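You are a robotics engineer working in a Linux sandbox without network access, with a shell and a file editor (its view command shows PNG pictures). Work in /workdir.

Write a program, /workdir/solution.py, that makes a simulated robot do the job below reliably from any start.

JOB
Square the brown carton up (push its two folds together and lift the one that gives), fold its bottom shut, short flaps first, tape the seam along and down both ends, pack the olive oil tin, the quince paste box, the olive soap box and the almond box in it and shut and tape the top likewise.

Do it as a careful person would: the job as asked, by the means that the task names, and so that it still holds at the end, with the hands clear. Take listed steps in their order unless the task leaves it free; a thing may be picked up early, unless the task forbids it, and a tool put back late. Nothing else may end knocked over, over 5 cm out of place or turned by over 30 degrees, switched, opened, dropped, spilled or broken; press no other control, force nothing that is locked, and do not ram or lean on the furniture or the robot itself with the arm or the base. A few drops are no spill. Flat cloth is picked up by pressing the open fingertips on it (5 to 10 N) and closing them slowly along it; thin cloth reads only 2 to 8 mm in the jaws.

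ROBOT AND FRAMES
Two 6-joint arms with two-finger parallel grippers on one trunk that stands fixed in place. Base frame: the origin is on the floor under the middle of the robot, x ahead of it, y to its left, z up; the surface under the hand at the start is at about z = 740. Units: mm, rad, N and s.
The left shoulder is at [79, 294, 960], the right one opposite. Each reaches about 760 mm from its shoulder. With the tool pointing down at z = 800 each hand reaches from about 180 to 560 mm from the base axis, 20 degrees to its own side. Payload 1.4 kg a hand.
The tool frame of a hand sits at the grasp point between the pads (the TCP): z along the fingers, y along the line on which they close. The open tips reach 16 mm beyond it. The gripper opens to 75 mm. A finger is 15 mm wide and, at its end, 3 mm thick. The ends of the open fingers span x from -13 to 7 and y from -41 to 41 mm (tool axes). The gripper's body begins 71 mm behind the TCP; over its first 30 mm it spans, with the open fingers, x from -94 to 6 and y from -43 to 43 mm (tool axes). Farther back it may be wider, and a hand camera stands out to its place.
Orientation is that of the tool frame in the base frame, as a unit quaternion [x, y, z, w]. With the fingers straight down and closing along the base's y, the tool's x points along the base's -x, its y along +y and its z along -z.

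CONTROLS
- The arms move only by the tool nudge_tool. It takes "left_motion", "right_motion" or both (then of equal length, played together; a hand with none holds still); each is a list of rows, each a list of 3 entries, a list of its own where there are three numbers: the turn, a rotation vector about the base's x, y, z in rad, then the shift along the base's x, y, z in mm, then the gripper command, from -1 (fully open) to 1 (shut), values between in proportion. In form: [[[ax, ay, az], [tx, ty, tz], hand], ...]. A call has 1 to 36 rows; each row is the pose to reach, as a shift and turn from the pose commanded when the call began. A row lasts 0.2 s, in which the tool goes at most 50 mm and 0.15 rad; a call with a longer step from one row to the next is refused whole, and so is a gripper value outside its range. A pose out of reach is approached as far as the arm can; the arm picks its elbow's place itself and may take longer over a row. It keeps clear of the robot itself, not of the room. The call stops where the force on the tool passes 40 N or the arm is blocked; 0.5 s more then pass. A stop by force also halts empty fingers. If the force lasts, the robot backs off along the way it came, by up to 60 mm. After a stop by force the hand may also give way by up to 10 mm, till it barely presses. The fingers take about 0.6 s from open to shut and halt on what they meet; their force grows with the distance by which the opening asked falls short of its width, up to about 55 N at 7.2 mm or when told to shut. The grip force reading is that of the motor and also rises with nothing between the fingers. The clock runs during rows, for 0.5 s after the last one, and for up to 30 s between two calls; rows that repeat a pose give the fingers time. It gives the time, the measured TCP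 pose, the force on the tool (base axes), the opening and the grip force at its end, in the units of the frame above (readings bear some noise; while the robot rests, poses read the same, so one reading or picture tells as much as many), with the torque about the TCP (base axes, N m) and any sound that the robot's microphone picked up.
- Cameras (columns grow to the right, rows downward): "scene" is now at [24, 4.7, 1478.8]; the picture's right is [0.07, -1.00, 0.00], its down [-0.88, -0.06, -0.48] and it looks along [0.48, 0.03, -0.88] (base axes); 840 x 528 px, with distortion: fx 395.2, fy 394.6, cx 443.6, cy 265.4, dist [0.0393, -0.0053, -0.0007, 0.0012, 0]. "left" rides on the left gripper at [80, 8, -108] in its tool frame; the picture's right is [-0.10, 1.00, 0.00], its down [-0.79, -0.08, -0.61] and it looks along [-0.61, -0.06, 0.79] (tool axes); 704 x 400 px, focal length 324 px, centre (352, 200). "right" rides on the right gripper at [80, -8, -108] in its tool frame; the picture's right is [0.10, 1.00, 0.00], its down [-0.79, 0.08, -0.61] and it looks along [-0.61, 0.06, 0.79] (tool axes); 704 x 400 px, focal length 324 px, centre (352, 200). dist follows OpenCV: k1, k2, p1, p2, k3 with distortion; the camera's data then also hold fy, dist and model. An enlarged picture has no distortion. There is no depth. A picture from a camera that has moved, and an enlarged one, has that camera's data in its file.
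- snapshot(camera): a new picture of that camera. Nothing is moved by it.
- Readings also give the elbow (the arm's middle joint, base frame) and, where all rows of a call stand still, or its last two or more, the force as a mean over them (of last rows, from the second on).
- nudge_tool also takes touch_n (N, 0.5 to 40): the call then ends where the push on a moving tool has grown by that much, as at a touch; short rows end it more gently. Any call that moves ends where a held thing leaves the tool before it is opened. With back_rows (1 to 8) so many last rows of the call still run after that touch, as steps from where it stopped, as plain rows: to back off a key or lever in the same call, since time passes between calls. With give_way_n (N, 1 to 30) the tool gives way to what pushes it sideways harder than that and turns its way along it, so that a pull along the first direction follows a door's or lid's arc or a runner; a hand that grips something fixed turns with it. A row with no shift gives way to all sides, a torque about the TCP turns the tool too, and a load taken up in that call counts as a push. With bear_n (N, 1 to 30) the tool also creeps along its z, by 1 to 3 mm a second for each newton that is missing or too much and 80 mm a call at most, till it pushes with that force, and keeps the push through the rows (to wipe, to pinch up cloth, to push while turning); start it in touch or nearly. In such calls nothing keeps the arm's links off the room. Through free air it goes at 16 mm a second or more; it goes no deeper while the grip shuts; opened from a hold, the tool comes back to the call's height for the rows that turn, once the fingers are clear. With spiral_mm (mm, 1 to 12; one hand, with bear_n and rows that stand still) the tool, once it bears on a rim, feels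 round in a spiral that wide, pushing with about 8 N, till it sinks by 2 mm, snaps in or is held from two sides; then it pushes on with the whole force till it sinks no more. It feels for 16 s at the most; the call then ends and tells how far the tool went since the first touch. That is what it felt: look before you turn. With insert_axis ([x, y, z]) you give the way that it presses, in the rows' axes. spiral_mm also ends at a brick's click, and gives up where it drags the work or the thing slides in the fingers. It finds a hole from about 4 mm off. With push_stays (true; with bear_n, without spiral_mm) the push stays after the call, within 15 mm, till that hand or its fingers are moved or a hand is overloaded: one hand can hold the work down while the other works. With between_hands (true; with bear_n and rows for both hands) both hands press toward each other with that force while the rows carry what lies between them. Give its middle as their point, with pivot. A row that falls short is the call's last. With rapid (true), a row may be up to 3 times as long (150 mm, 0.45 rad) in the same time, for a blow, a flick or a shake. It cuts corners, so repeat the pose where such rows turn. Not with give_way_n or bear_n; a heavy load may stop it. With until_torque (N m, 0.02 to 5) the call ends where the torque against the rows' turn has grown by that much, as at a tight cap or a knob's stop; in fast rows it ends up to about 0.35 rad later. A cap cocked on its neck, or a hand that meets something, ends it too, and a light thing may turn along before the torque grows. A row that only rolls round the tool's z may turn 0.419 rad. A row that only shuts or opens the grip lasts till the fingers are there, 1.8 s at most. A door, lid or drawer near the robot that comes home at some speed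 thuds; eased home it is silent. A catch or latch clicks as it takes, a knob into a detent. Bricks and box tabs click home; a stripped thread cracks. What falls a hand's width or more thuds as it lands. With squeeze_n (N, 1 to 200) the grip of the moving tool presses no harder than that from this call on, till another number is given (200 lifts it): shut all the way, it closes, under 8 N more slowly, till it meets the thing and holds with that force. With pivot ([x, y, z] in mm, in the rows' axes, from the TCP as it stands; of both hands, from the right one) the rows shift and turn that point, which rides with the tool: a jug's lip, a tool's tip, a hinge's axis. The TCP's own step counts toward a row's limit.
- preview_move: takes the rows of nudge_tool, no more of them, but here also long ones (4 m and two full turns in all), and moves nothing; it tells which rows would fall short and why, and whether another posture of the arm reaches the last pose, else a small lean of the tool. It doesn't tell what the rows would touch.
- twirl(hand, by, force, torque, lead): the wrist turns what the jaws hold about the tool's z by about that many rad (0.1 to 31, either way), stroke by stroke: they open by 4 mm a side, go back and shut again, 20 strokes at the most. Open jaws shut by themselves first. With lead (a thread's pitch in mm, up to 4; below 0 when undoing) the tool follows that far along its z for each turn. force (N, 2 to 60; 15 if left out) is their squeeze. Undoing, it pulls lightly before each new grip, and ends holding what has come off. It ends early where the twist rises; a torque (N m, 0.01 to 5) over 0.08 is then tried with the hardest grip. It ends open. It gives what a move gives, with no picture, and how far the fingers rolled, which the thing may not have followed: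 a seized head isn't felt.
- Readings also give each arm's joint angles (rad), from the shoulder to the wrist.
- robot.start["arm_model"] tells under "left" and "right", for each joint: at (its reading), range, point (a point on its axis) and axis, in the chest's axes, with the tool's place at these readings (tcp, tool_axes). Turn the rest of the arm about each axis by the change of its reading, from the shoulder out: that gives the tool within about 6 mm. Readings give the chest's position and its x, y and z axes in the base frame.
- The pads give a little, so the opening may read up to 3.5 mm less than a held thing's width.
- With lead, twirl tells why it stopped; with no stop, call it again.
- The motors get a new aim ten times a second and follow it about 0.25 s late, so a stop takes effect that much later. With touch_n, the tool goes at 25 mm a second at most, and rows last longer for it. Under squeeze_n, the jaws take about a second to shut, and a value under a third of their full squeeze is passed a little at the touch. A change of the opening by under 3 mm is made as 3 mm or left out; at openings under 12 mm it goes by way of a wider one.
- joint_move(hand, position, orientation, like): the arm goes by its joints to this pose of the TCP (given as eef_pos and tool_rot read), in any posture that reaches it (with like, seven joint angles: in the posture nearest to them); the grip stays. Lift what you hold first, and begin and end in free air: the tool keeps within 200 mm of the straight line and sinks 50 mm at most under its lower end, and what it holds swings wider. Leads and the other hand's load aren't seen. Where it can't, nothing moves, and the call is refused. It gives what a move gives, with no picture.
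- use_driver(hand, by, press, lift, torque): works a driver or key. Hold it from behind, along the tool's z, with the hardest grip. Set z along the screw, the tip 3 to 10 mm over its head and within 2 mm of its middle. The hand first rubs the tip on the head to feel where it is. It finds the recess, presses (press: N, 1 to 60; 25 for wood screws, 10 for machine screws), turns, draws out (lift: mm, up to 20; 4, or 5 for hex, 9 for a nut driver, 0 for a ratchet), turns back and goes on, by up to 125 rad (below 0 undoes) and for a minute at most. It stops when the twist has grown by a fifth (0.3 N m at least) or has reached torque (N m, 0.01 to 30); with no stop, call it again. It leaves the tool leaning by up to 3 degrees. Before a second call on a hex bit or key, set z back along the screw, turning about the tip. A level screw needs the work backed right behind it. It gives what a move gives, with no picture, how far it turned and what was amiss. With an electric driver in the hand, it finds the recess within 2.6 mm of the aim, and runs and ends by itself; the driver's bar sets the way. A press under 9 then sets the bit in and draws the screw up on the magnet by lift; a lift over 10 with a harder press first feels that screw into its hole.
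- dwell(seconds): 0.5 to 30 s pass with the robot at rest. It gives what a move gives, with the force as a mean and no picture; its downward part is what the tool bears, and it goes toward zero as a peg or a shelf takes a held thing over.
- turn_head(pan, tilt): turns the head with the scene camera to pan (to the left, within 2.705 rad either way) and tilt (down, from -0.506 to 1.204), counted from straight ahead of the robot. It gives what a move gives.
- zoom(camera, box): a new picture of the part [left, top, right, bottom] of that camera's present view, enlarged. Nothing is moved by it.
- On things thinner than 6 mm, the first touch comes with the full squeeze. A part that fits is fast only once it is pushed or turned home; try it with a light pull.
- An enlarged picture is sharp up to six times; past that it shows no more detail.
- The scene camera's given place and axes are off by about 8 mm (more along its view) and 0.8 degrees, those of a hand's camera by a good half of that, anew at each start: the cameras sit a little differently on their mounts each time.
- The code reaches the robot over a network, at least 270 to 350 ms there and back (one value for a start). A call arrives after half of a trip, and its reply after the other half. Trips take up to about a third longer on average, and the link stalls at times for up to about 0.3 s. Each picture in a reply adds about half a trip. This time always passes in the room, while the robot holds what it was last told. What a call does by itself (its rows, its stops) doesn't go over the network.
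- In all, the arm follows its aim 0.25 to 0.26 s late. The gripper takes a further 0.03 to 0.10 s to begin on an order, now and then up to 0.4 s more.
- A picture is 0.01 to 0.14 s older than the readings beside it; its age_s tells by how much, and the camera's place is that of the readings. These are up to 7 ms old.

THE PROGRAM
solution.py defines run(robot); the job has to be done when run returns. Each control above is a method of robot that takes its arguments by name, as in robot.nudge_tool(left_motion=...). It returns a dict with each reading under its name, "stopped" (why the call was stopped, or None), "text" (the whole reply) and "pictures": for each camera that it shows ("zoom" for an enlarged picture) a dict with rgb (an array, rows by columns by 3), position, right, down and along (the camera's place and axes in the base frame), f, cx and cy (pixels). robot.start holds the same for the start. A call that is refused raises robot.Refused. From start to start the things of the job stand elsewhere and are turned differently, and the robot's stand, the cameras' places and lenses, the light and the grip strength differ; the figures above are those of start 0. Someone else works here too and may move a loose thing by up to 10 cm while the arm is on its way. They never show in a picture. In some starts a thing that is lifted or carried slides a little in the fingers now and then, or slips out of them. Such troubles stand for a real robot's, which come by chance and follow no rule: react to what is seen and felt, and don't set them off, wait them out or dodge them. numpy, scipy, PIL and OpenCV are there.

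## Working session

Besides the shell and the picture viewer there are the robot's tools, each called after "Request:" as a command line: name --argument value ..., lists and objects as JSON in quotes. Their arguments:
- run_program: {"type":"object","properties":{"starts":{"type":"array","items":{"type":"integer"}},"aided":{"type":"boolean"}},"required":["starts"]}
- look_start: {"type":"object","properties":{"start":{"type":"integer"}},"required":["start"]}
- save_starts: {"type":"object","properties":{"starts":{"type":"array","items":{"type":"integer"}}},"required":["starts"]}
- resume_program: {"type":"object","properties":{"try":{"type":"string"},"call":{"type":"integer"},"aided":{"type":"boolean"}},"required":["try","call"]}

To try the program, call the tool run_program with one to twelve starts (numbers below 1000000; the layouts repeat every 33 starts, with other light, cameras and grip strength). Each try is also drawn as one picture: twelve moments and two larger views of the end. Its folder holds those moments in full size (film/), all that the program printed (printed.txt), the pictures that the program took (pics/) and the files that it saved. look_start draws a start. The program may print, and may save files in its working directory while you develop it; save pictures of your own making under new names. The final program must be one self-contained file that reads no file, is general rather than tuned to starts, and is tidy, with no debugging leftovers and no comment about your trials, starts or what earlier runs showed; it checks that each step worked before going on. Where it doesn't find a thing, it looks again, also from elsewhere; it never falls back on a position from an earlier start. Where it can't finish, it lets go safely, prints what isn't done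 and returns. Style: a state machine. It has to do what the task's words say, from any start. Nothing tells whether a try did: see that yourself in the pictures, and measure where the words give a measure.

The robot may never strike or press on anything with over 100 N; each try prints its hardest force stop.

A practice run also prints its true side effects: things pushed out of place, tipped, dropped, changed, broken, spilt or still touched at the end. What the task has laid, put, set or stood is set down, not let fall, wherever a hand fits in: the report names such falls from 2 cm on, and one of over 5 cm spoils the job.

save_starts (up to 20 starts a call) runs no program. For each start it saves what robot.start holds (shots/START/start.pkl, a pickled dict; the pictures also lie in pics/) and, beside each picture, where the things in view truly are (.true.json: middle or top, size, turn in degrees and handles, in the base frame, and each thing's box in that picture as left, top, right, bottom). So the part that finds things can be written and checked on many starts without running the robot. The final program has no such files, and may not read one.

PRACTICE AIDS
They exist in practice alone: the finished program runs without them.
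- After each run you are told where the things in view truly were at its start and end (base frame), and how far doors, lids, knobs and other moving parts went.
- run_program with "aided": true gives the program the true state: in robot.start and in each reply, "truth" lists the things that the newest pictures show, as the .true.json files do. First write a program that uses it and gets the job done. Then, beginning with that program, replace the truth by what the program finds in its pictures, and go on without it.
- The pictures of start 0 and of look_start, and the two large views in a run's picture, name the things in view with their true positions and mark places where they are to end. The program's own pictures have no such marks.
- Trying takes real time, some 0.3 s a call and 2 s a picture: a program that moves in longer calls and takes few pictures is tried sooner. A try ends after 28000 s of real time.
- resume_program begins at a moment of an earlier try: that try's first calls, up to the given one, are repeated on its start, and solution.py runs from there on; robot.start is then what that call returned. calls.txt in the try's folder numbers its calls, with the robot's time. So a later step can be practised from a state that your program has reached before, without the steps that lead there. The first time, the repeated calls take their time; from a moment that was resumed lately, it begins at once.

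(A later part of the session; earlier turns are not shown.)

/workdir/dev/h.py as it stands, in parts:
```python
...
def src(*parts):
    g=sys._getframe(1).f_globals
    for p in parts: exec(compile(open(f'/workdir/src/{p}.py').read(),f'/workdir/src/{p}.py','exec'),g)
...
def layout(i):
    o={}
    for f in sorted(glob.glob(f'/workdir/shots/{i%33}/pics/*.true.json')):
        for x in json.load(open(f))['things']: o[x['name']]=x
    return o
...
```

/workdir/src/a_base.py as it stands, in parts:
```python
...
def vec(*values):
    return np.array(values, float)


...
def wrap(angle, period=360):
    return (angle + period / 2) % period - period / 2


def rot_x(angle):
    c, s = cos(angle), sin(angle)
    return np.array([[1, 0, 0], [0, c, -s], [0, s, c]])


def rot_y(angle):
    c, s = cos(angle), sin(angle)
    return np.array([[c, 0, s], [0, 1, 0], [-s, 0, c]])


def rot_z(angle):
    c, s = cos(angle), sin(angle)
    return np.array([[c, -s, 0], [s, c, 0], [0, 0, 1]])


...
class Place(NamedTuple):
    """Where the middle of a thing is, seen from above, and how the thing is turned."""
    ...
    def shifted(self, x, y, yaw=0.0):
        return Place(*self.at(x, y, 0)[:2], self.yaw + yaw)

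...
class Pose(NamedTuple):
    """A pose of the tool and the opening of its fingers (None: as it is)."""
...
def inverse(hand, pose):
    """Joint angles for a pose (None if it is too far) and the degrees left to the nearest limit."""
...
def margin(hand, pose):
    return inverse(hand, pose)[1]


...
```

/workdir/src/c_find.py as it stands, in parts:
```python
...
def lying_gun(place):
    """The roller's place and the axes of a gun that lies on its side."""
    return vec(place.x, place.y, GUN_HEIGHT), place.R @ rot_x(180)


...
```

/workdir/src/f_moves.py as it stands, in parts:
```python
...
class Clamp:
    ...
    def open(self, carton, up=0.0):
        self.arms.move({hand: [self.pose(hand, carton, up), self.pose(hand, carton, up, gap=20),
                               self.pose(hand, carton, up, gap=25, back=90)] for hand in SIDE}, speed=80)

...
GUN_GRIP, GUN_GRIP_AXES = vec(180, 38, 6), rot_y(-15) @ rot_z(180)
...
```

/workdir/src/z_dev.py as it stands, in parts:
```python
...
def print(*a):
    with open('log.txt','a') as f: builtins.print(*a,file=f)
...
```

```bash
cd /workdir; cat src/z_dev.py; cat dv lg sh zs mk; cat dev/ttrace.py
```

```text
import sys, builtins, pickle, json, io, traceback
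np.set_printoptions(suppress=True,precision=1,linewidth=200)
def print(*a):
    with open('log.txt','a') as f: builtins.print(*a,file=f)
class Spy:
    def __init__(s,robot): s._r=robot; s.start=robot.start; s.Refused=robot.Refused; s.n=0; s.truth={}; s.tag=''; s.t=0; s.job=None; s.all={}
    def __getattr__(s,name):
        f=getattr(s._r,name)
        def call(**k):
            s.n+=1; r=f(**k); s.t=r.get('t',s.t)
            if name in('snapshot','zoom'):
                tr=r.get('truth',[]); tr=tr if isinstance(tr,list) else tr.get('things',[])
                s.truth={t['name']:t for t in tr}; s.all.update(s.truth); j=s.job
                with open('shots.jsonl','a') as o: o.write(json.dumps(dict(n=s.n,tag=s.tag,end=j.end.name,mount=j.eyes.mount.tolist(),white=None if j.eyes.white is None else j.eyes.white.tolist(),truth=s.truth,carton=j.carton and list(map(float,j.carton)),poses={h:[j.arms.pose(h).p.tolist(),j.arms.pose(h).R.tolist()] for h in SIDE}))+'\n')
            elif name!='turn_head':
                ex=[l[:110] if 'reach' not in l else l[:260] for l in r['text'].split('\n') if l and not l.startswith(('stops so','t:','left_','right_','chest','head pan','left joints','right joints'))]
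                if ex: print('   >>',s.n,*ex)
            return r
        return call
class P_(pickle.Pickler):
    def persistent_id(s,o):
        if isinstance(o,Spy): return 'spy'
        if isinstance(o,type) and globals().get(o.__name__) is o and o.__module__==__name__: return o.__name__
        if o is BOTTOM: return 'BOTTOM'
        if o is TOP: return 'TOP'
def true_carton(T):
    f=T.get('brown carton')
    if not f: return None
    p=Place(*f['centre'][:2],wrap(f['yaw']+90)); z=f['centre'][2]
    w=rot_z(p.yaw)@X; p=p._replace(yaw=wrap(p.yaw,180))
    if z<760: return Place(p.x,p.y,wrap(f['yaw']+90)) if abs(f['tilt'])<45 and 'flat' in T else p
    if z>880: return p
    return p.shifted(76.7 if z>840 else -76.7,0)
def flaps(T): return ' '.join(''.join(w[0] for w in n.split()[2:])+f"={t['now']:.0f}" for n,t in sorted(T.items()) if 'now' in t and 'carton' in n)
class Dev(Job):
    same=0
    def step(s,state):
        spy=s.arms.robot; spy.tag=state
        with open(f'state_{spy.n}.pkl','wb') as f: P_(f).dump((state,s.__dict__,spy.all))
        print(f'[{spy.n} t{spy.t:.0f}]',state)
        if STOP and STOP==state+(':'+s.end.name)*(':' in STOP) and spy.n>RESUME[1]: s.rest(); s.eyes.close_up(np.concatenate(placed(s.carton,s.shape))); print('   ',true_carton(spy.truth),flaps(spy.truth)); return None
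        s.same=s.same+1 if getattr(s,'prev',0)==(state,len(s.goods)) else 0; s.prev=state,len(s.goods)
        if s.same>(12 if state=='clear' else 5): raise ValueError('loop')
        if s.resumed: state,s.resumed=s.resumed,None; return state
        return super().step(state)
    def let_go(s):
        super().let_go(); s.troubles=getattr(s,'troubles',0)+1
        if s.troubles>=TROUBLES: s.eyes.view(); raise ValueError('troubles')
    def search(s,name,finder,least,around=None):
        def f(v):
            r=finder(v); s.grade=r[0]
            if r[0]<=least: print('    low grade',name,round(r[0],2),r[1] and vec(*r[1]))
            return r
        return super().search(name,f,least,around)
    def cmp(s,name,est,tr,extra='',always=True,per=180):
        if tr is None: print('   ',name,vec(*est),'no truth'); return est
        e=vec(est.x-tr.x,est.y-tr.y,wrap(est.yaw-tr.yaw,per)); bad=norm(e[:2])>8 or abs(e[2])>5
        if always or bad: print('   ',name,vec(*tr).round(),'err',e,f'g{s.grade:.2f}',extra,'BAD'*bool(bad))
        return tr if FIX and (norm(e[:2])>10 or abs(e[2])>8) else est
    def see_flat(s):
        super().see_flat(); t=s.arms.robot.truth.get('brown carton')
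        s.carton=s.cmp('flat',s.carton,t and Place(*t['centre'][:2],t['yaw']).shifted(75,0,90),per=360)
    def see_good(s,g,view=None):
        s.grade=0; super().see_good(g,view); t=s.arms.robot.truth.get(g.name)
        if t: s.goods[g]=s.cmp(g.name,s.goods[g],Place(*t['centre'][:2],t['yaw']),f"tilt{t['tilt']}",False)
    def see_carton(s,*a):
        v=super().see_carton(*a); T=s.arms.robot.truth; s.carton=s.cmp('carton',s.carton,true_carton(T),f"{v if len(v) else ''} t{T.get('brown carton',{}).get('tilt')} {flaps(T)}"); return v
    def see_gun(s):
        super().see_gun(); t=s.arms.robot.truth.get('green tape gun')
        s.cmp('gun',s.gun_place.shifted(141,-51,-180),t and Place(*t['centre'][:2],t['yaw']),f"tilt{t and t['tilt']}")
    def shift_good(s,sh):
        print('    shift',sh.good.name,'carry' if sh.carried else 'drag',vec(*s.goods[sh.good]).round(),vec(*sh.goal).round()); super().shift_good(sh)
    def approach(s,*a,**k):
        r=super().approach(*a,**k)
        if not r: print('    moved!',s.arms.robot.n)
        return r
    def true_roller(s):
        r,G=s.gun.felt(); g=s.arms.robot.truth.get('green tape gun')
        if not g: return None
        psi=bearing(G[:,2])+90; t=rot_z(psi)@X; d=vec(*g['handles'][0])-g['centre']; al=bearing((d@t,d[2]))+8.7
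        G2=rot(t,90-g['tilt'])@rot_z(psi-90)@rot_x(al)@np.roll(np.eye(3),1,0); true=vec(*g['centre'])-G2@vec(137,55,0)
        print('    roller off',(true-r)@s.carton.R,'slope',round(al),'tilt',g['tilt']); return true
    def see_roller(s):
        r=super().see_roller(); t=s.true_roller()
        if t is not None:
            e=r-t; ray=unit(t-s.eyes.last.eye); print('    roller err',e@s.carton.R,'across',(e-ray*(e@ray))@s.carton.R)
        return r
def run(robot):
    spy=Spy(robot)
    if RESUME[0]:
        class U(pickle.Unpickler):
            def persistent_load(s,k): return spy if k=='spy' else globals()[k]
        state,d,spy.all=U(open(f'{RESUME[0]}/state_{RESUME[1]}.pkl','rb')).load(); job=Dev.__new__(Dev); job.__dict__={**Job(spy).__dict__,**d}; job.resumed=RESUME[2] or state; spy.n=RESUME[1]
    else: job=Dev(spy); job.resumed=None
    spy.job=job
    try: job.run()
    except Exception: print(traceback.format_exc()[-(600,60)[isinstance(sys.exc_info()[1],ValueError)]:])
#!/bin/bash
# dv [stop state] [run call [state]]: builds the practice program
cd /workdir; r=""; [ -n "$2" ] && r=$(ls -d /workdir/runs/$2* | head -1)
cat src/{a_base,b_pic,c_find,d_eyes,e_plan,f_moves,g_job,z_dev}.py > solution.py
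echo "STOP='$1'; RESUME=('$r',${3:-0},'$4'); FIX=${FIX:-1}; TROUBLES=${TR:-1}" >> solution.py; python3 -m py_compile solution.py
#!/bin/bash
# lg [run prefix] [lines]
p=${1:-$(ls /workdir/runs | tail -1 | cut -c1-3)}; for d in /workdir/runs/$p*; do echo "== $(basename $d)"; cut -c1-${W:-200} $d/log.txt | tail -${2:-70}; done
#!/usr/bin/env python3
# sh run cols width call...   montage of the pictures of these calls (fN: film frame; run:call switches the run)
import sys,glob; sys.path.insert(0,'/workdir/dev')
from h import *
r=sys.argv[1]; ims=[]
for c in sys.argv[4:]:
    if ':' in c: r,c=c.split(':')
    if c[0]=='f': fs=[(sorted(glob.glob(f'/workdir/runs/{r}*/film/*'))[int(c[1:])],c)]
    else:
        a,_,b=c.partition('-'); fs=[(s['file'],f"{s['run'][9:]} {s['n']} {s['tag']}") for s in shots(r) if int(a)<=s['n']<=int(b or a)]
    for f,t in fs:
        im=np.array(Image.open(f).convert('RGB')); w=int(sys.argv[3]); ims.append(label(cv2.resize(im,(w,im.shape[0]*w//im.shape[1]),interpolation=cv2.INTER_AREA),t))
save(ims,int(sys.argv[2]))
#!/usr/bin/env python3
# zs run cols scale x0 y0 x1 y1 a-b : crops of whole scene pictures
import sys; sys.path.insert(0,'/workdir/dev')
from h import *
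r,cols,k=sys.argv[1],int(sys.argv[2]),float(sys.argv[3]); x0,y0,x1,y1=map(int,sys.argv[4:8]); a,b=map(int,sys.argv[8].split('-'))
save([label(cv2.resize(load(s['file'])['rgb'][y0:y1,x0:x1],None,fx=k,fy=k,interpolation=cv2.INTER_CUBIC),s['n']) for s in shots(r) if a<=s['n']<=b and 'scene' in s['file']],cols)
#!/bin/bash
# usage: mk parts...   builds solution.py from src
cd /workdir
( for f in "$@"; do cat src/$f.py; done ) > solution.py
python3 -m py_compile solution.py
_mv=Arms.move
def _move(s,paths,*a,**k):
    _mv(s,paths,*a,**k); j=s.robot.job
    if getattr(j,'tr',0) and 'right' in paths:
        j.tr-=1; r,G=j.gun.felt(); top=Top(j.carton,j.end.hinge); n=s.robot.n
        j.eyes.close_up(np.array([top.at(0,-113,0),top.at(0,-113,100),top.at(0,-60,-40)]),50); g=s.robot.truth.get('green tape gun'); o=''
        if g:
            psi=bearing(G[:,2])+90; t=rot_z(psi)@X; d=vec(*g['handles'][0])-g['centre']; al=bearing((d@t,d[2]))+8.7
            G2=rot(t,90-g['tilt'])@rot_z(psi-90)@rot_x(al)@np.roll(np.eye(3),1,0); o=f"true{(j.carton.local(vec(*g['centre'])-G2@vec(137,55,0))-Z*top.z).round()} sl{al:.0f} t{g['tilt']}"
        c=true_carton(s.robot.truth)
        print('  ',n,'felt',(j.carton.local(r)-Z*top.z).round(),o,'F',(s.force('right')@j.carton.R).round(),c and vec(*c).round())
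Arms.move=_move
_sr=Dev.see_roller
def _see(s):
    r=_sr(s); s.tr=TT; return r
Dev.see_roller=_see
```

```bash
cd /workdir; ls runs | tail -25; ./lg 117 40; ./lg 116 30; ./lg 115 30; grep -n "ROLL\b\|ROLLER\|def lying_gun" -A3 src/c_find.py | head -60
```

```text
096_start24
097_start24
098_start24
099_start24
100_start24
101_start24
102_start24
103_start24
104_start24
105_start24
106_start24
107_start24
108_start24
109_start24
110_start24
111_start0
111_start1
111_start2
111_start3
112_start3
113_start2
114_start3
115_start1
116_start3
117_start3
== 117_start3
[122 t0] survey
[122 t0] tape
    carton [429. -72.  55.] err [ 1.6 -1.7  0.2] g0.89  t90  
    gun [ 501. -491.    9.] err [ 1.  -1.5  0. ] g0.69 tilt0 
    roller off [-12.8  -8.7  -1.8] slope 85 tilt 85
    roller err [-0.3  3.4  2.9] across [ 0.6  0.4 -0.2]
   138 felt [  -5. -144.  -54.] true[  -3. -146.  -56.] sl86 t86 F [-0. -2. -3.] [430. -72.  55.]
   140 felt [  -6. -126.  -69.] true[  -5. -128.  -73.] sl87 t85 F [ 3. -5. -4.] [430. -72.  55.]
   142 felt [  -6. -119.  -68.] true[  -6. -128.  -71.] sl87 t85 F [ 0. -7. -4.] [430. -72.  55.]
   >> 144 heard: rip
   144 felt [  -3. -119.  -24.] true[  -2. -127.  -27.] sl87 t86 F [-1. -5. -6.] [430. -72.  55.]
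   146 felt [   2. -118.   14.] true[   4. -123.   11.] sl83 t87 F [-1. -1. -6.] [429. -72.  55.]
   148 felt [  -0. -118.   21.] true[   2. -122.   18.] sl83 t87 F [-0. -1. -6.] [429. -72.  55.]
   150 felt [   4. -112.   32.] true[   5. -116.   28.] sl83 t87 F [ 2. -3. -4.] [429. -72.  55.]
   >> 152 heard: snap, rip
   152 felt [ -2. -82.  17.] true[  1. -86.  18.] sl81 t87 F [-1. -1.  7.] [428. -74.  55.]
   >> 154 heard: rip
   154 felt [  4. -39.  17.] true[  8. -44.  17.] sl78 t88 F [ 1. -2.  6.] [428. -74.  55.]
   >> 157 heard: rip, rip, rip
   >> 159 heard: rip
   >> 160 heard: rip
   >> 161 heard: rip
   >> 163 heard: snap
[166 t402] lay_gun
[172 t424] check_tape
    carton [434. -77.  55.] err [ 2.4 -1.2  0.6] g0.95  t90  
    gun [ 498. -481.   14.] err [ 1.4 -0.9  0.5] g0.69 tilt0 
[178 t442] turn_over
    Place(x=np.float64(433.9933126681252), y=np.float64(-77.17103820303433), yaw=55.0) 
Done.
== 116_start3
[177 t0] survey
[177 t0] turn_over
    carton [469. -35.  12.] err [ 0.1 -1.6 -0.1] g0.94  t90  
   181 l[384. 111. 914.] lag[ 0. -2.  2.] F[ 2.  0. -0.] g0 r[ 451. -206.  929.] lag[-1.  3. -4.] F[-1. -1.  0.] g0 [469. -35.  12.]
   184 l[391.  77. 855.] lag[ 0. -1. -2.] F[-1.  2.  2.] g0 r[ 446. -172.  858.] lag[-3.  1. -5.] F[ 0. -0.  2.] g0 [469. -35.  12.]
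   186 l[392.  65. 853.] lag[  5. -21.  19.] F[-3.  8.  0.] g0 r[ 438. -157.  852.] lag[-21.  24.   2.] F[-0. -7.  2.] g0 [468. -34.  12.]
   188 l[395.  47. 957.] lag[-1. -4.  8.] F[ 0.  0. -1.] g0 r[ 413. -137.  943.] lag[-1.  4.  7.] F[ 0. -1. -1.] g0 [348. -52.   5.]
turn_over: the carton is not between the hands
   190 l[395.  48. 957.] lag[-0. -0.  0.] F[ 0. -0. -1.] g25 r[ 413. -139.  943.] lag[0. 1. 1.] F[ 0. -0. -0.] g25 [348. -52.   5.]
   192 l[ 386.   72. 1008.] lag[1. 1. 7.] F[-2. -1. -2.] g25 r[ 405. -163.  994.] lag[ 0. -0.  7.] F[ 1.  2. -2.] g25 [348. -52.   5.]
   194 l[318. 514. 996.] lag[-0.  2. -1.] F[-1. -2. -1.] g0 r[ 279. -556.  994.] lag[-2. -2.  2.] F[ 2. -2. -0.] g0 [348. -52.   5.]
          ^^^^^^^^^^^^^^^^^^^^^^^^^^^^
ValueError: troubles

== 115_start1
[48 t0] survey
[48 t0] clear
    shift olive oil tin drag [685.   2.  66.] [461.  20.  62.]
   53 l[685.   1. 843.] lag[ 2.  1. -5.] F[ 4. -2. -0.] g0 [ 690.   -1.  759. -112.    0.]
   56 l[688.   0. 804.] lag[-1.  1. -8.] F[-3.  2.  1.] g0 [ 690.   -1.  759. -112.    0.]
   58 l[690.  -2. 788.] lag[-49.  24. -85.] F[-4.  2. 10.] g0 [ 693.   -2.  759. -113.    0.]
   60 l[469.  17. 783.] lag[-61.  28. -49.] F[ 5. -1. 10.] g0 [ 481.   18.  759. -110.    0.]
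   62 l[461.  24. 845.] lag[ 0. -4.  8.] F[-2.  2. -1.] g0 [ 481.   18.  759. -110.    0.]
[62 t146] clear
   64 l[320. 517. 993.] lag[-2. -0.  2.] F[ 2.  2. -0.] g0 [ 481.   18.  759. -110.    0.]
    shift olive oil tin carry [481.  21.  69.] [425.  21.  90.]
ror
                            ^^^^^^^^^^^^^^^^
ValueError

226:ROLL, HUB, ROLLER = drum(106, 62, 54, 25), drum(106, 62, 37, 25), drum(0, 0, 13, 28)
227-HANDLE = block((166, 26, -16), (291, 50, 16))
228-BAND = np.concatenate([drum(0, 0, 13, 24), drum(100, 10, 1, 24), drum(61, 92, 1, 24)])
229-GUN_HEIGHT = 769.0
--
232:def lying_gun(place):
233-    """The roller's place and the axes of a gun that lies on its side."""
234-    return vec(place.x, place.y, GUN_HEIGHT), place.R @ rot_x(180)
235-
--
239:    return [roller + points @ G.T for points in (ROLL, HANDLE, ROLLER)]
240-
241-
242-def find_gun(view, hidden):
--
248:    parts = ((orange - plain, ROLL), (2 * (green - orange), HUB[::2]), (green - plain, HANDLE), (dark - plain, ROLLER))
249-
250-    def origin(values):
251-        return Place(*values).shifted(-106, 62)
--
260:        return min(view.share(parts[0][0], solids(values, ROLL)) * 1.5, view.share(parts[2][0], solids(values, HANDLE))), origin(values)
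261-
262-    return max(map(fit, peaks(view, orange, GUN_HEIGHT, 110, 3)), default=(0, None), key=lambda result: result[0])
263-
--
276:        return [origin(values) + points @ (rot(ray, values[2]) @ G).T for points in (ROLL, BAND)]
277-
278-    starts = [(x, y, 0) for x in range(-40, 41, 10) for y in range(-40, 41, 10)]
279-    values = best_of(lambda v: view.total(weights, solids(v)[:1]) + 2 * view.total(weights, solids(v)[1:]), starts, (5, 5, 3))
```

```bash
cd /workdir; ./sh 117 3 520 388-408; ls runs/117_start3/pics | head -40
```

```text
156_zoom.json
156_zoom.png
157_zoom.json
157_zoom.png
159_zoom.json
159_zoom.png
171_zoom.json
171_zoom.png
173_zoom.json
173_zoom.png
175_zoom.json
175_zoom.png
177_zoom.json
177_zoom.png
179_zoom.json
179_zoom.png
181_zoom.json
181_zoom.png
183_zoom.json
183_zoom.png
186_zoom.json
186_zoom.png
188_zoom.json
188_zoom.png
190_zoom.json
190_zoom.png
212_zoom.json
212_zoom.png
214_right.json
214_right.png
216_zoom.json
216_zoom.png
217_zoom.json
217_zoom.pngTraceback (most recent call last):
  File "/workdir/./sh", line 13, in <module>
    save(ims,int(sys.argv[2]))
    ~~~~^^^^^^^^^^^^^^^^^^^^^^
  File "/workdir/dev/h.py", line 14, in save
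    H=max(i.shape[0] for i in ims);W=max(i.shape[1] for i in ims)
ValueError: max() iterable argument is empty
```

```bash
cd /workdir; ./sh 117 3 560 137-155 175; cat dev/h.py | head -40; cat runs/117_start3/calls.txt | sed -n 1,5p; grep -n "" runs/117_start3/printed.txt | tail -20
```

```text
import sys,json,glob,os,re,time,importlib
sys.path.insert(0,'/workdir')
import numpy as np, cv2
from PIL import Image
np.set_printoptions(suppress=True,precision=1,linewidth=170)
def src(*parts):
    g=sys._getframe(1).f_globals
    for p in parts: exec(compile(open(f'/workdir/src/{p}.py').read(),f'/workdir/src/{p}.py','exec'),g)
def load(path):
    p=json.load(open(path.replace('.png','.json'))); p['rgb']=np.array(Image.open(path).convert('RGB')); return p
def save(ims,cols=3,name='/workdir/m.png',w=None):
    if w: ims=[cv2.resize(i,(w,int(i.shape[0]*w/i.shape[1])),interpolation=cv2.INTER_AREA) for i in ims]
    ims=[np.dstack([i]*3) if i.ndim==2 else i for i in ims]
    H=max(i.shape[0] for i in ims);W=max(i.shape[1] for i in ims)
    M=np.zeros((H*((len(ims)+cols-1)//cols),W*cols,3),np.uint8)
    for k,i in enumerate(ims): M[k//cols*H:k//cols*H+i.shape[0],k%cols*W:k%cols*W+i.shape[1]]=i
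    Image.fromarray(M).save(name)
def label(im,t,at=(3,12)):
    im=np.ascontiguousarray(im); cv2.putText(im,str(t),at,0,0.42,(0,0,0),3); cv2.putText(im,str(t),at,0,0.42,(255,255,0),1); return im
def layout(i):
    o={}
    for f in sorted(glob.glob(f'/workdir/shots/{i%33}/pics/*.true.json')):
        for x in json.load(open(f))['things']: o[x['name']]=x
    return o
def shots(run):
    out=[]
    for d in sorted(glob.glob(f'/workdir/runs/{run}*')):
        if not os.path.exists(d+'/shots.jsonl'): continue
        S=[json.loads(l) for l in open(d+'/shots.jsonl')]; F=sorted(glob.glob(d+'/pics/*.png'),key=lambda f:int(os.path.basename(f).split('_')[0]))[-len(S):]
        for s,f in zip(S,F): s['file']=f; s['run']=os.path.basename(d); out.append(s)
    return out
1 5.8 s nudge_tool
2 7.3 s turn_head
3 7.6 s snapshot
4 9.7 s turn_head
5 10.0 s snapshot
```

View /workdir/m.png

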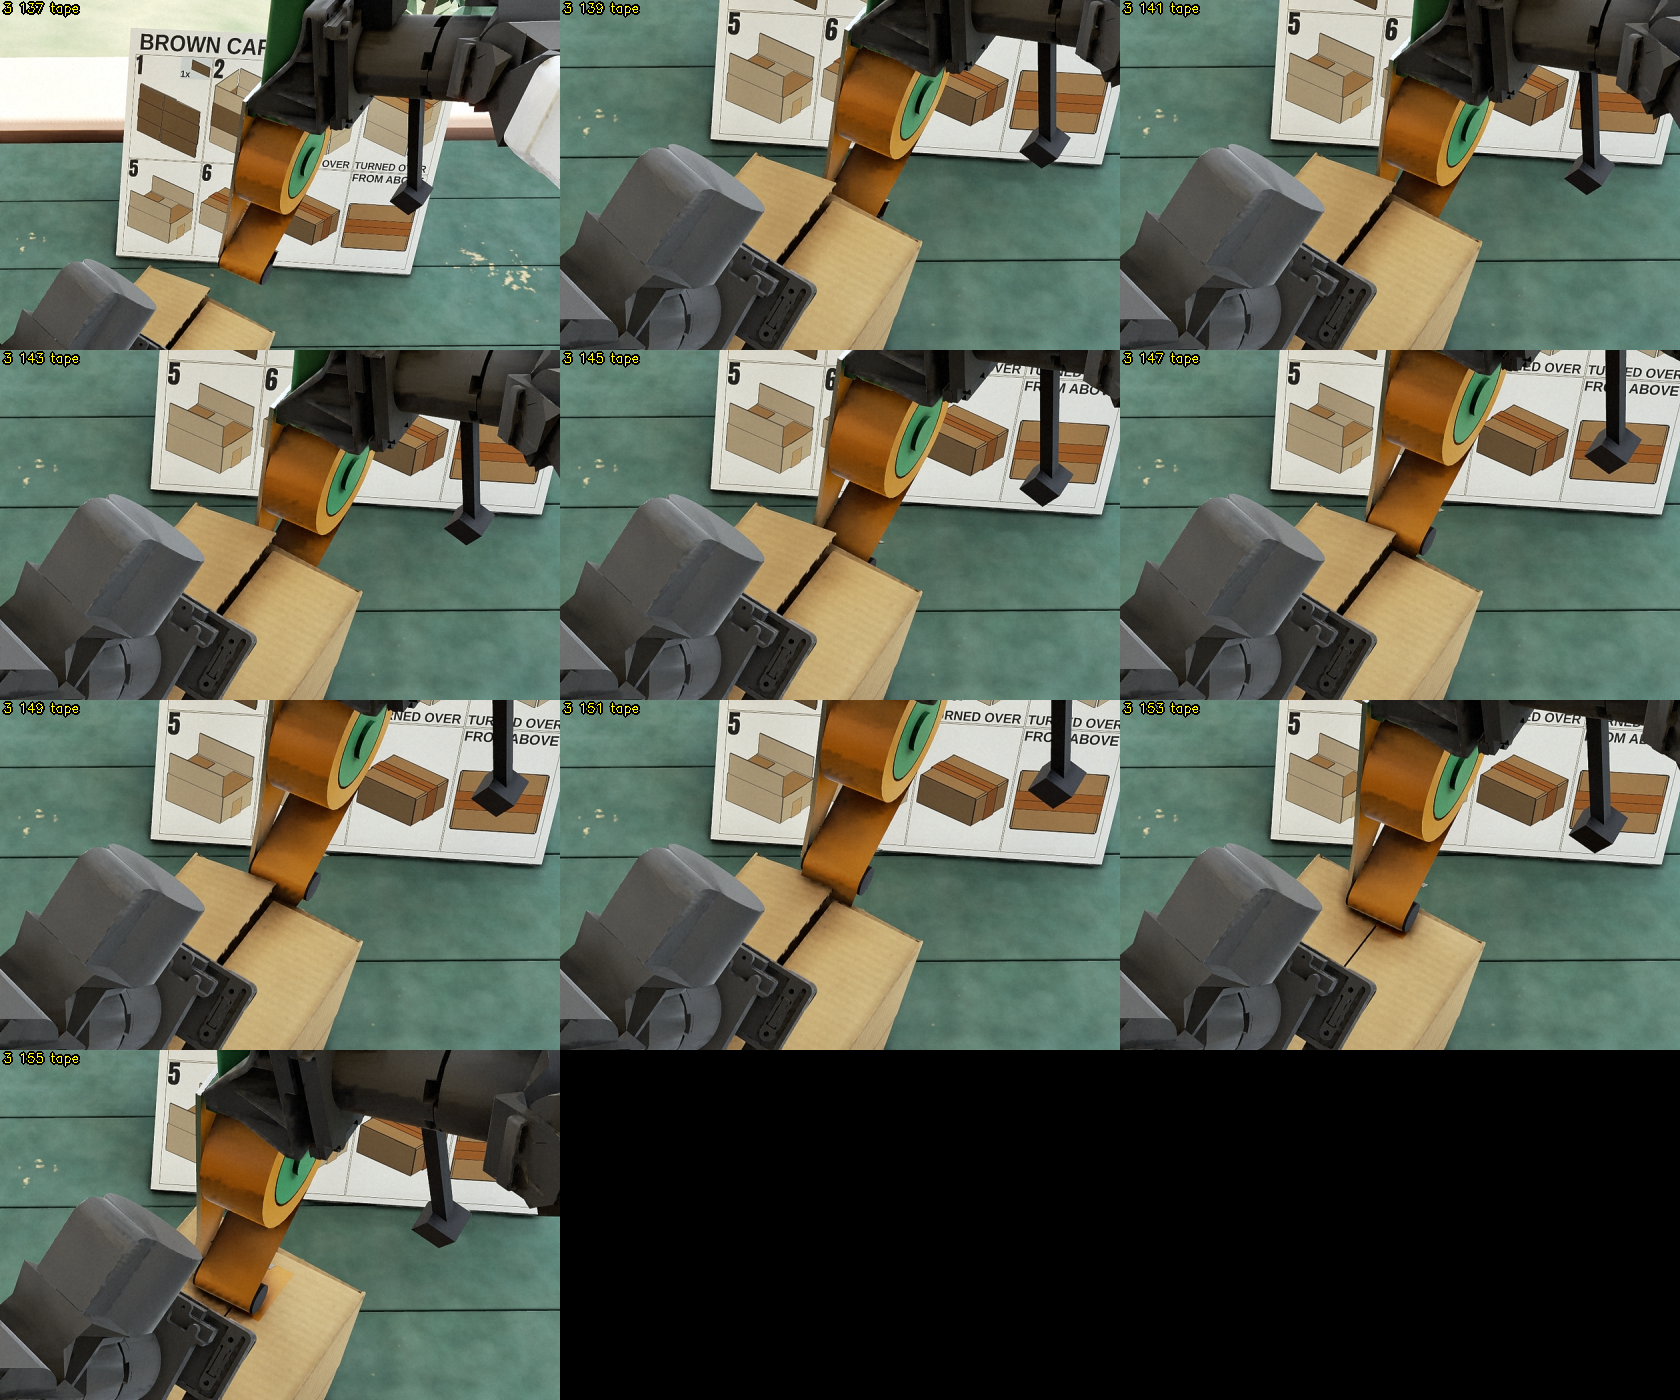

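```bash
cd /workdir; cat > dev/t_gun.py <<'E'
from h import *
src('a_base','b_pic','c_find','d_eyes','e_plan','f_moves')
for i in range(33):
    t=layout(i).get('green tape gun')
    if not t: print(i,'none'); continue
    pl=Place(*t['centre'][:2],t['yaw']+180).shifted(-141,51); pl=pl._replace(yaw=wrap(pl.yaw))
    r,G=lying_gun(pl); p=r+G@GUN_GRIP
    def m(s,ro,pi=0): return min(margin('right',Pose(p+Z*u,rot_z(s)@G@rot_x(ro)@rot_y(pi)@GUN_GRIP_AXES)) for u in (0,60))
    best=sorted((abs(s)+1.5*abs(ro),s,ro) for s in range(-30,46,3) for ro in range(-36,37,3) if m(s,ro)>3)[:1]
    print(i,vec(*pl).round(),p[:2].round(),round(m(0,0)),best and best[0][1:],end=' | ' if i%2==0 else '\n')
E
cd dev; python3 t_gun.py
```

```text
0 none
1 none
2 none
3 none
4 none
5 none
6 none
7 none
8 none
9 none
10 none
11 none
12 none
13 none
14 [ 572. -512. -170.] [ 388. -506.] -11 (15, 0) | 15 [ 674. -496. -150.] [ 499. -553.] 6 (0, 0)
16 none
17 none
18 none
19 none
20 none
21 none
22 none
23 none
24 [ 669. -525. -165.] [ 486. -535.] -11 (15, 0) | 25 none
26 none
27 none
28 none
29 none
30 none
31 none
32 none
```

```bash
cd /workdir; cat > dev/t_gun.py <<'E'
from h import *
src('a_base','b_pic','c_find','d_eyes','e_plan','f_moves')
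guns={}
for d in sorted(glob.glob('/workdir/runs/*')):
    i=int(d.split('start')[1].split('_')[0])%33
    if i in guns: continue
    for f in glob.glob(d+'/*.jsonl'):
        for l in open(f):
            s=json.loads(l); T=s.get('truth',{}); T=T if isinstance(T,dict) else {t['name']:t for t in T}
            if 'green tape gun' in T and T['green tape gun']['tilt']==0: guns[i]=T['green tape gun']; break
for i in range(33):
    if i not in guns and 'green tape gun' in layout(i): guns[i]=layout(i)['green tape gun']
for i,t in sorted(guns.items()):
    pl=Place(*t['centre'][:2],t['yaw']+180).shifted(-141,51); pl=pl._replace(yaw=wrap(pl.yaw))
    r,G=lying_gun(pl); p=r+G@GUN_GRIP
    def m(s,ro,pi=0): return min(margin('right',Pose(p+Z*u,rot_z(s)@G@rot_x(ro)@rot_y(pi)@GUN_GRIP_AXES)) for u in (0,60))
    best=sorted((abs(s)+1.5*abs(ro),s,ro) for s in range(-30,46,3) for ro in range(-36,37,3) if m(s,ro)>3)[:1]
    print(i,vec(*t['centre'][:2],t['yaw']).round(),p[:2].round(),round(m(0,0)),best and best[0][1:],end=' | ' if i%2==0 else '\n')
E
cd dev; python3 t_gun.py; grep -n "gun" t_plan.py t_find.py | head
```

```text
t_find.py:15:    g,gun=find_gun(v,np.maximum(off,v.mask(S,2))); r,G=lying_gun(gun); S+=[r+P@G.T for P in (ROLL,HANDLE,ROLLER)]; o+=f' gun {g:.2f} {vec(*gun.shifted(141,-51,-180))}'Traceback (most recent call last):
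  File "/workdir/dev/t_gun.py", line 9, in <module>
    s=json.loads(l); T=s.get('truth',{}); T=T if isinstance(T,dict) else {t['name']:t for t in T}
                       ^^^^^
AttributeError: 'list' object has no attribute 'get'
```

```bash
cd /workdir; cat dev/t_find.py | cut -c1-260; sed -i "s/s=json.loads(l); T=s.get('truth',{});/s=json.loads(l); T=s.get('truth',{}) if isinstance(s,dict) else [x for x in s if isinstance(x,dict) and 'name' in x];/" dev/t_gun.py; cd dev; python3 t_gun.py
```

```text
from h import *
src('a_base','b_pic','c_find','d_eyes')
def outline(im,v,solids,col=(255,0,255)):
    c,_=cv2.findContours(v.mask(solids).astype(np.uint8),cv2.RETR_LIST,cv2.CHAIN_APPROX_NONE); cv2.drawContours(im,c,-1,col,1)
def err(p,t,per=180): return 'None' if p is None else f'{vec(p.x-t[0],p.y-t[1],wrap(p.yaw-t[2],per))}'
if __name__=='__main__':
  ims=[]
  for d in sorted(glob.glob('/workdir/runs/085*')):
    f=sorted(glob.glob(d+'/pics/*_scene.png'))[-1]; n=int(d.split('start')[1]); L=layout(n); D=load(f); m=np.load(d+'/mount.npy')
    t0=time.time(); v=View(D,m,white_point(Picture(D,m))); tb=find_table(v); im=v.rgb.copy()
    off=1-v.mask([block((tb[0]-20,tb[1]-1400,740),(tb[0]+600,tb[1]+20,790))])
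    g,fl=find_flat(v,off); t=L['brown carton']; tr=Place(*t['centre'][:2],t['yaw']).shifted(75,0,90)
    o=f'{n} {vec(*tb)} flat {g:.2f}{err(fl,tr,360)}'; S=placed(fl,[FLAT])
    C=find_card(v,v.mask(S,2)); S+=C; o+=f' card {C[0][:,0].min():.0f} {norm(C[0][0]-C[0][2]):.0f}'
    g,gun=find_gun(v,np.maximum(off,v.mask(S,2))); r,G=lying_gun(gun); S+=[r+P@G.T for P in (ROLL,HANDLE,ROLLER)]; o+=f' gun {g:.2f} {vec(*gun.shifted(141,-51,-180))}'
    for good in (ALMOND,TIN,QUINCE,SOAP):
        g,p=find_good(v,good,np.maximum(off,v.mask(S,2))); t=L[good.name]; o+=f' {g:.2f}{err(p,(*t["centre"][:2],t["yaw"]))}'; S+=placed(p,[good.solid()])
    print(o,f'{time.time()-t0:.1f}s'); outline(im,v,S); ims.append(label(im[40:330,280:780],n))
  save(ims,3,w=440)
0 [ 488. -510.   27.] [ 459. -539.] 5 (0, 0) | 1 [ 568. -672.   13.] [ 533. -693.] -29 (6, 12)
2 [ 541. -643.  -11.] [ 500. -648.] -31 (33, 0) | 3 [ 501. -491.    9.] [ 465. -510.] -19 (21, 0)
14 [ 424. -486.   10.] [ 388. -506.] -11 (15, 0) | 15 [ 526. -522.   30.] [ 499. -553.] 6 (0, 0)
24 [ 520. -512.   15.] [ 486. -535.] -11 (15, 0) | 
```

```bash
cd /workdir/dev; ls -d ../runs/08[3-9]* | wc -l; timeout 400 python3 t_find.py > /tmp/find.txt 2>&1; grep -o "^[0-9]* \|gun [0-9.]* \[[^]]*\]" /tmp/find.txt | paste - - | tr -s ' ' | column -c 200
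```

```text
14
bash: column: command not found
```

```bash
cd /workdir/dev; grep -o "^[0-9]* \|gun [0-9.]* \[[^]]*\]" /tmp/find.txt | paste - - | tr -s ' ' | paste - - - ; tail -2 /tmp/find.txt | cut -c1-200
```

```text
1 	gun 0.74 [ 568.4 -671.8 13. ]	10 	gun 0.69 [ 566.2 -630.4 0.5]	13 	gun 0.57 [ 588.1 -692.3 12. ]
16 	gun 0.77 [ 582.8 -621.5 -4. ]	19 	gun 0.76 [ 544.9 -509. 11.5]	22 	gun 0.76 [ 541.2 -453.2 -5. ]
4 	gun 0.86 [ 557.9 -726.2 20. ]	7 	gun 0.68 [ 553.8 -593.3 5. ]	
4 [244. 328.] flat 0.93[-2.2 -0.6  0. ] card 609 460 gun 0.86 [ 557.9 -726.2   20. ] 0.93[ 2.6  0.  -2.5] 0.66[-0.8 -4.  -1.2] 0.88[-0.9  2.  -0.8] 0.96[-1.2 -0.4  0.5] 1.0s
7 [288. 376.] flat 0.96[-1.9 -1.2  0.4] card 696 460 gun 0.68 [ 553.8 -593.3    5. ] 0.97[-0.4  0.2  1. ] 0.59[-4.8  3.2  1. ] 0.80[-3.1  1.8 -1.5] 0.94[-0.9  0.6 -0.8] 1.0s
```

```bash
cd /workdir/dev; cat > t_gun.py <<'E'
from h import *
src('a_base','b_pic','c_find','d_eyes','e_plan','f_moves')
for c in [(568,-672,13),(566,-630,0),(588,-692,12),(583,-621,-4),(545,-509,11),(541,-453,-5),(558,-726,20),(554,-593,5),(541,-643,-11),(501,-491,9),(424,-486,10),(600,-730,-10),(600,-740,25),(420,-450,-12)]:
    pl=Place(*c[:2],c[2]+180).shifted(-141,51)
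    r,G=lying_gun(pl); p=r+G@GUN_GRIP; o=''
    def m(s,ro,pi=0): return min(margin('right',Pose(p+Z*u,rot_z(s)@G@rot_x(ro)@rot_y(pi)@GUN_GRIP_AXES)) for u in (0,60))
    for pi in (0,-10,10):
        best=sorted((abs(s)+1.5*abs(ro),s,ro) for s in range(-30,46,3) for ro in range(-36,37,3) if m(s,ro,pi)>3)[:1]; o+=f' {pi}:{best and best[0][1:]}'
    print(c,round(m(0,0)),o,inverse('right',Pose(p,G@GUN_GRIP_AXES))[0])
print(G@GUN_GRIP_AXES)
E
python3 t_gun.py
```

```text
(568, -672, 13) -29  0:(6, 12) -10:(6, 9) 10:(9, 18) None
(566, -630, 0) -21  0:(24, 3) -10:(21, 0) 10:(27, 9) [-42.   65.7  57.5  45.6  80.  139. ]
(588, -692, 12) -55  0:(9, 21) -10:(6, 15) 10:(9, 24) None
(583, -621, -4) -28  0:(30, 6) -10:(27, 0) 10:(33, 9) [-39.3  65.6  57.7  44.3  81.4 145.7]
(545, -509, 11) -18  0:(21, 0) -10:(18, 0) 10:(24, 0) [-33.9  49.5  89.7  30.   79.5 136.1]
(541, -453, -5) -44  0:(42, 0) -10:(42, 0) 10:(45, 0) [-23.6  40.3 108.2  17.3  85.3 162. ]
(558, -726, 20) -81  0:(0, 24) -10:(-3, 18) 10:(0, 27) None
(554, -593, 5) -18  0:(21, 0) -10:(18, 0) 10:(21, 0) [-40.5  59.3  70.2  39.8  79.4 135.5]
(541, -643, -11) -31  0:(33, 0) -10:(30, 0) 10:(33, 3) [-43.   58.6  71.9  36.7  82.1 148.9]
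(501, -491, 9) -19  0:(21, 0) -10:(18, 0) 10:(24, 0) [-34.9  41.1 106.3  21.7  79.7 137.1]
(424, -486, 10) -11  0:(15, 0) -10:(12, 0) 10:(18, 0) [-42.1  32.2 123.4  15.1  78.2 128.8]
(600, -730, -10) -47  0:(27, 27) -10:(27, 21) 10:(30, 30) None
(600, -740, 25) -130  0:(-3, 36) -10:(-6, 33) 10:[] None
(420, -450, -12) -44  0:(42, 0) -10:(39, 0) 10:(45, 0) [-30.2  23.8 139.6   2.3  85.4 162.4]
[[ 0.9 -0.2  0.3]
 [-0.2 -1.  -0.1]
 [ 0.3 -0.  -1. ]]
```

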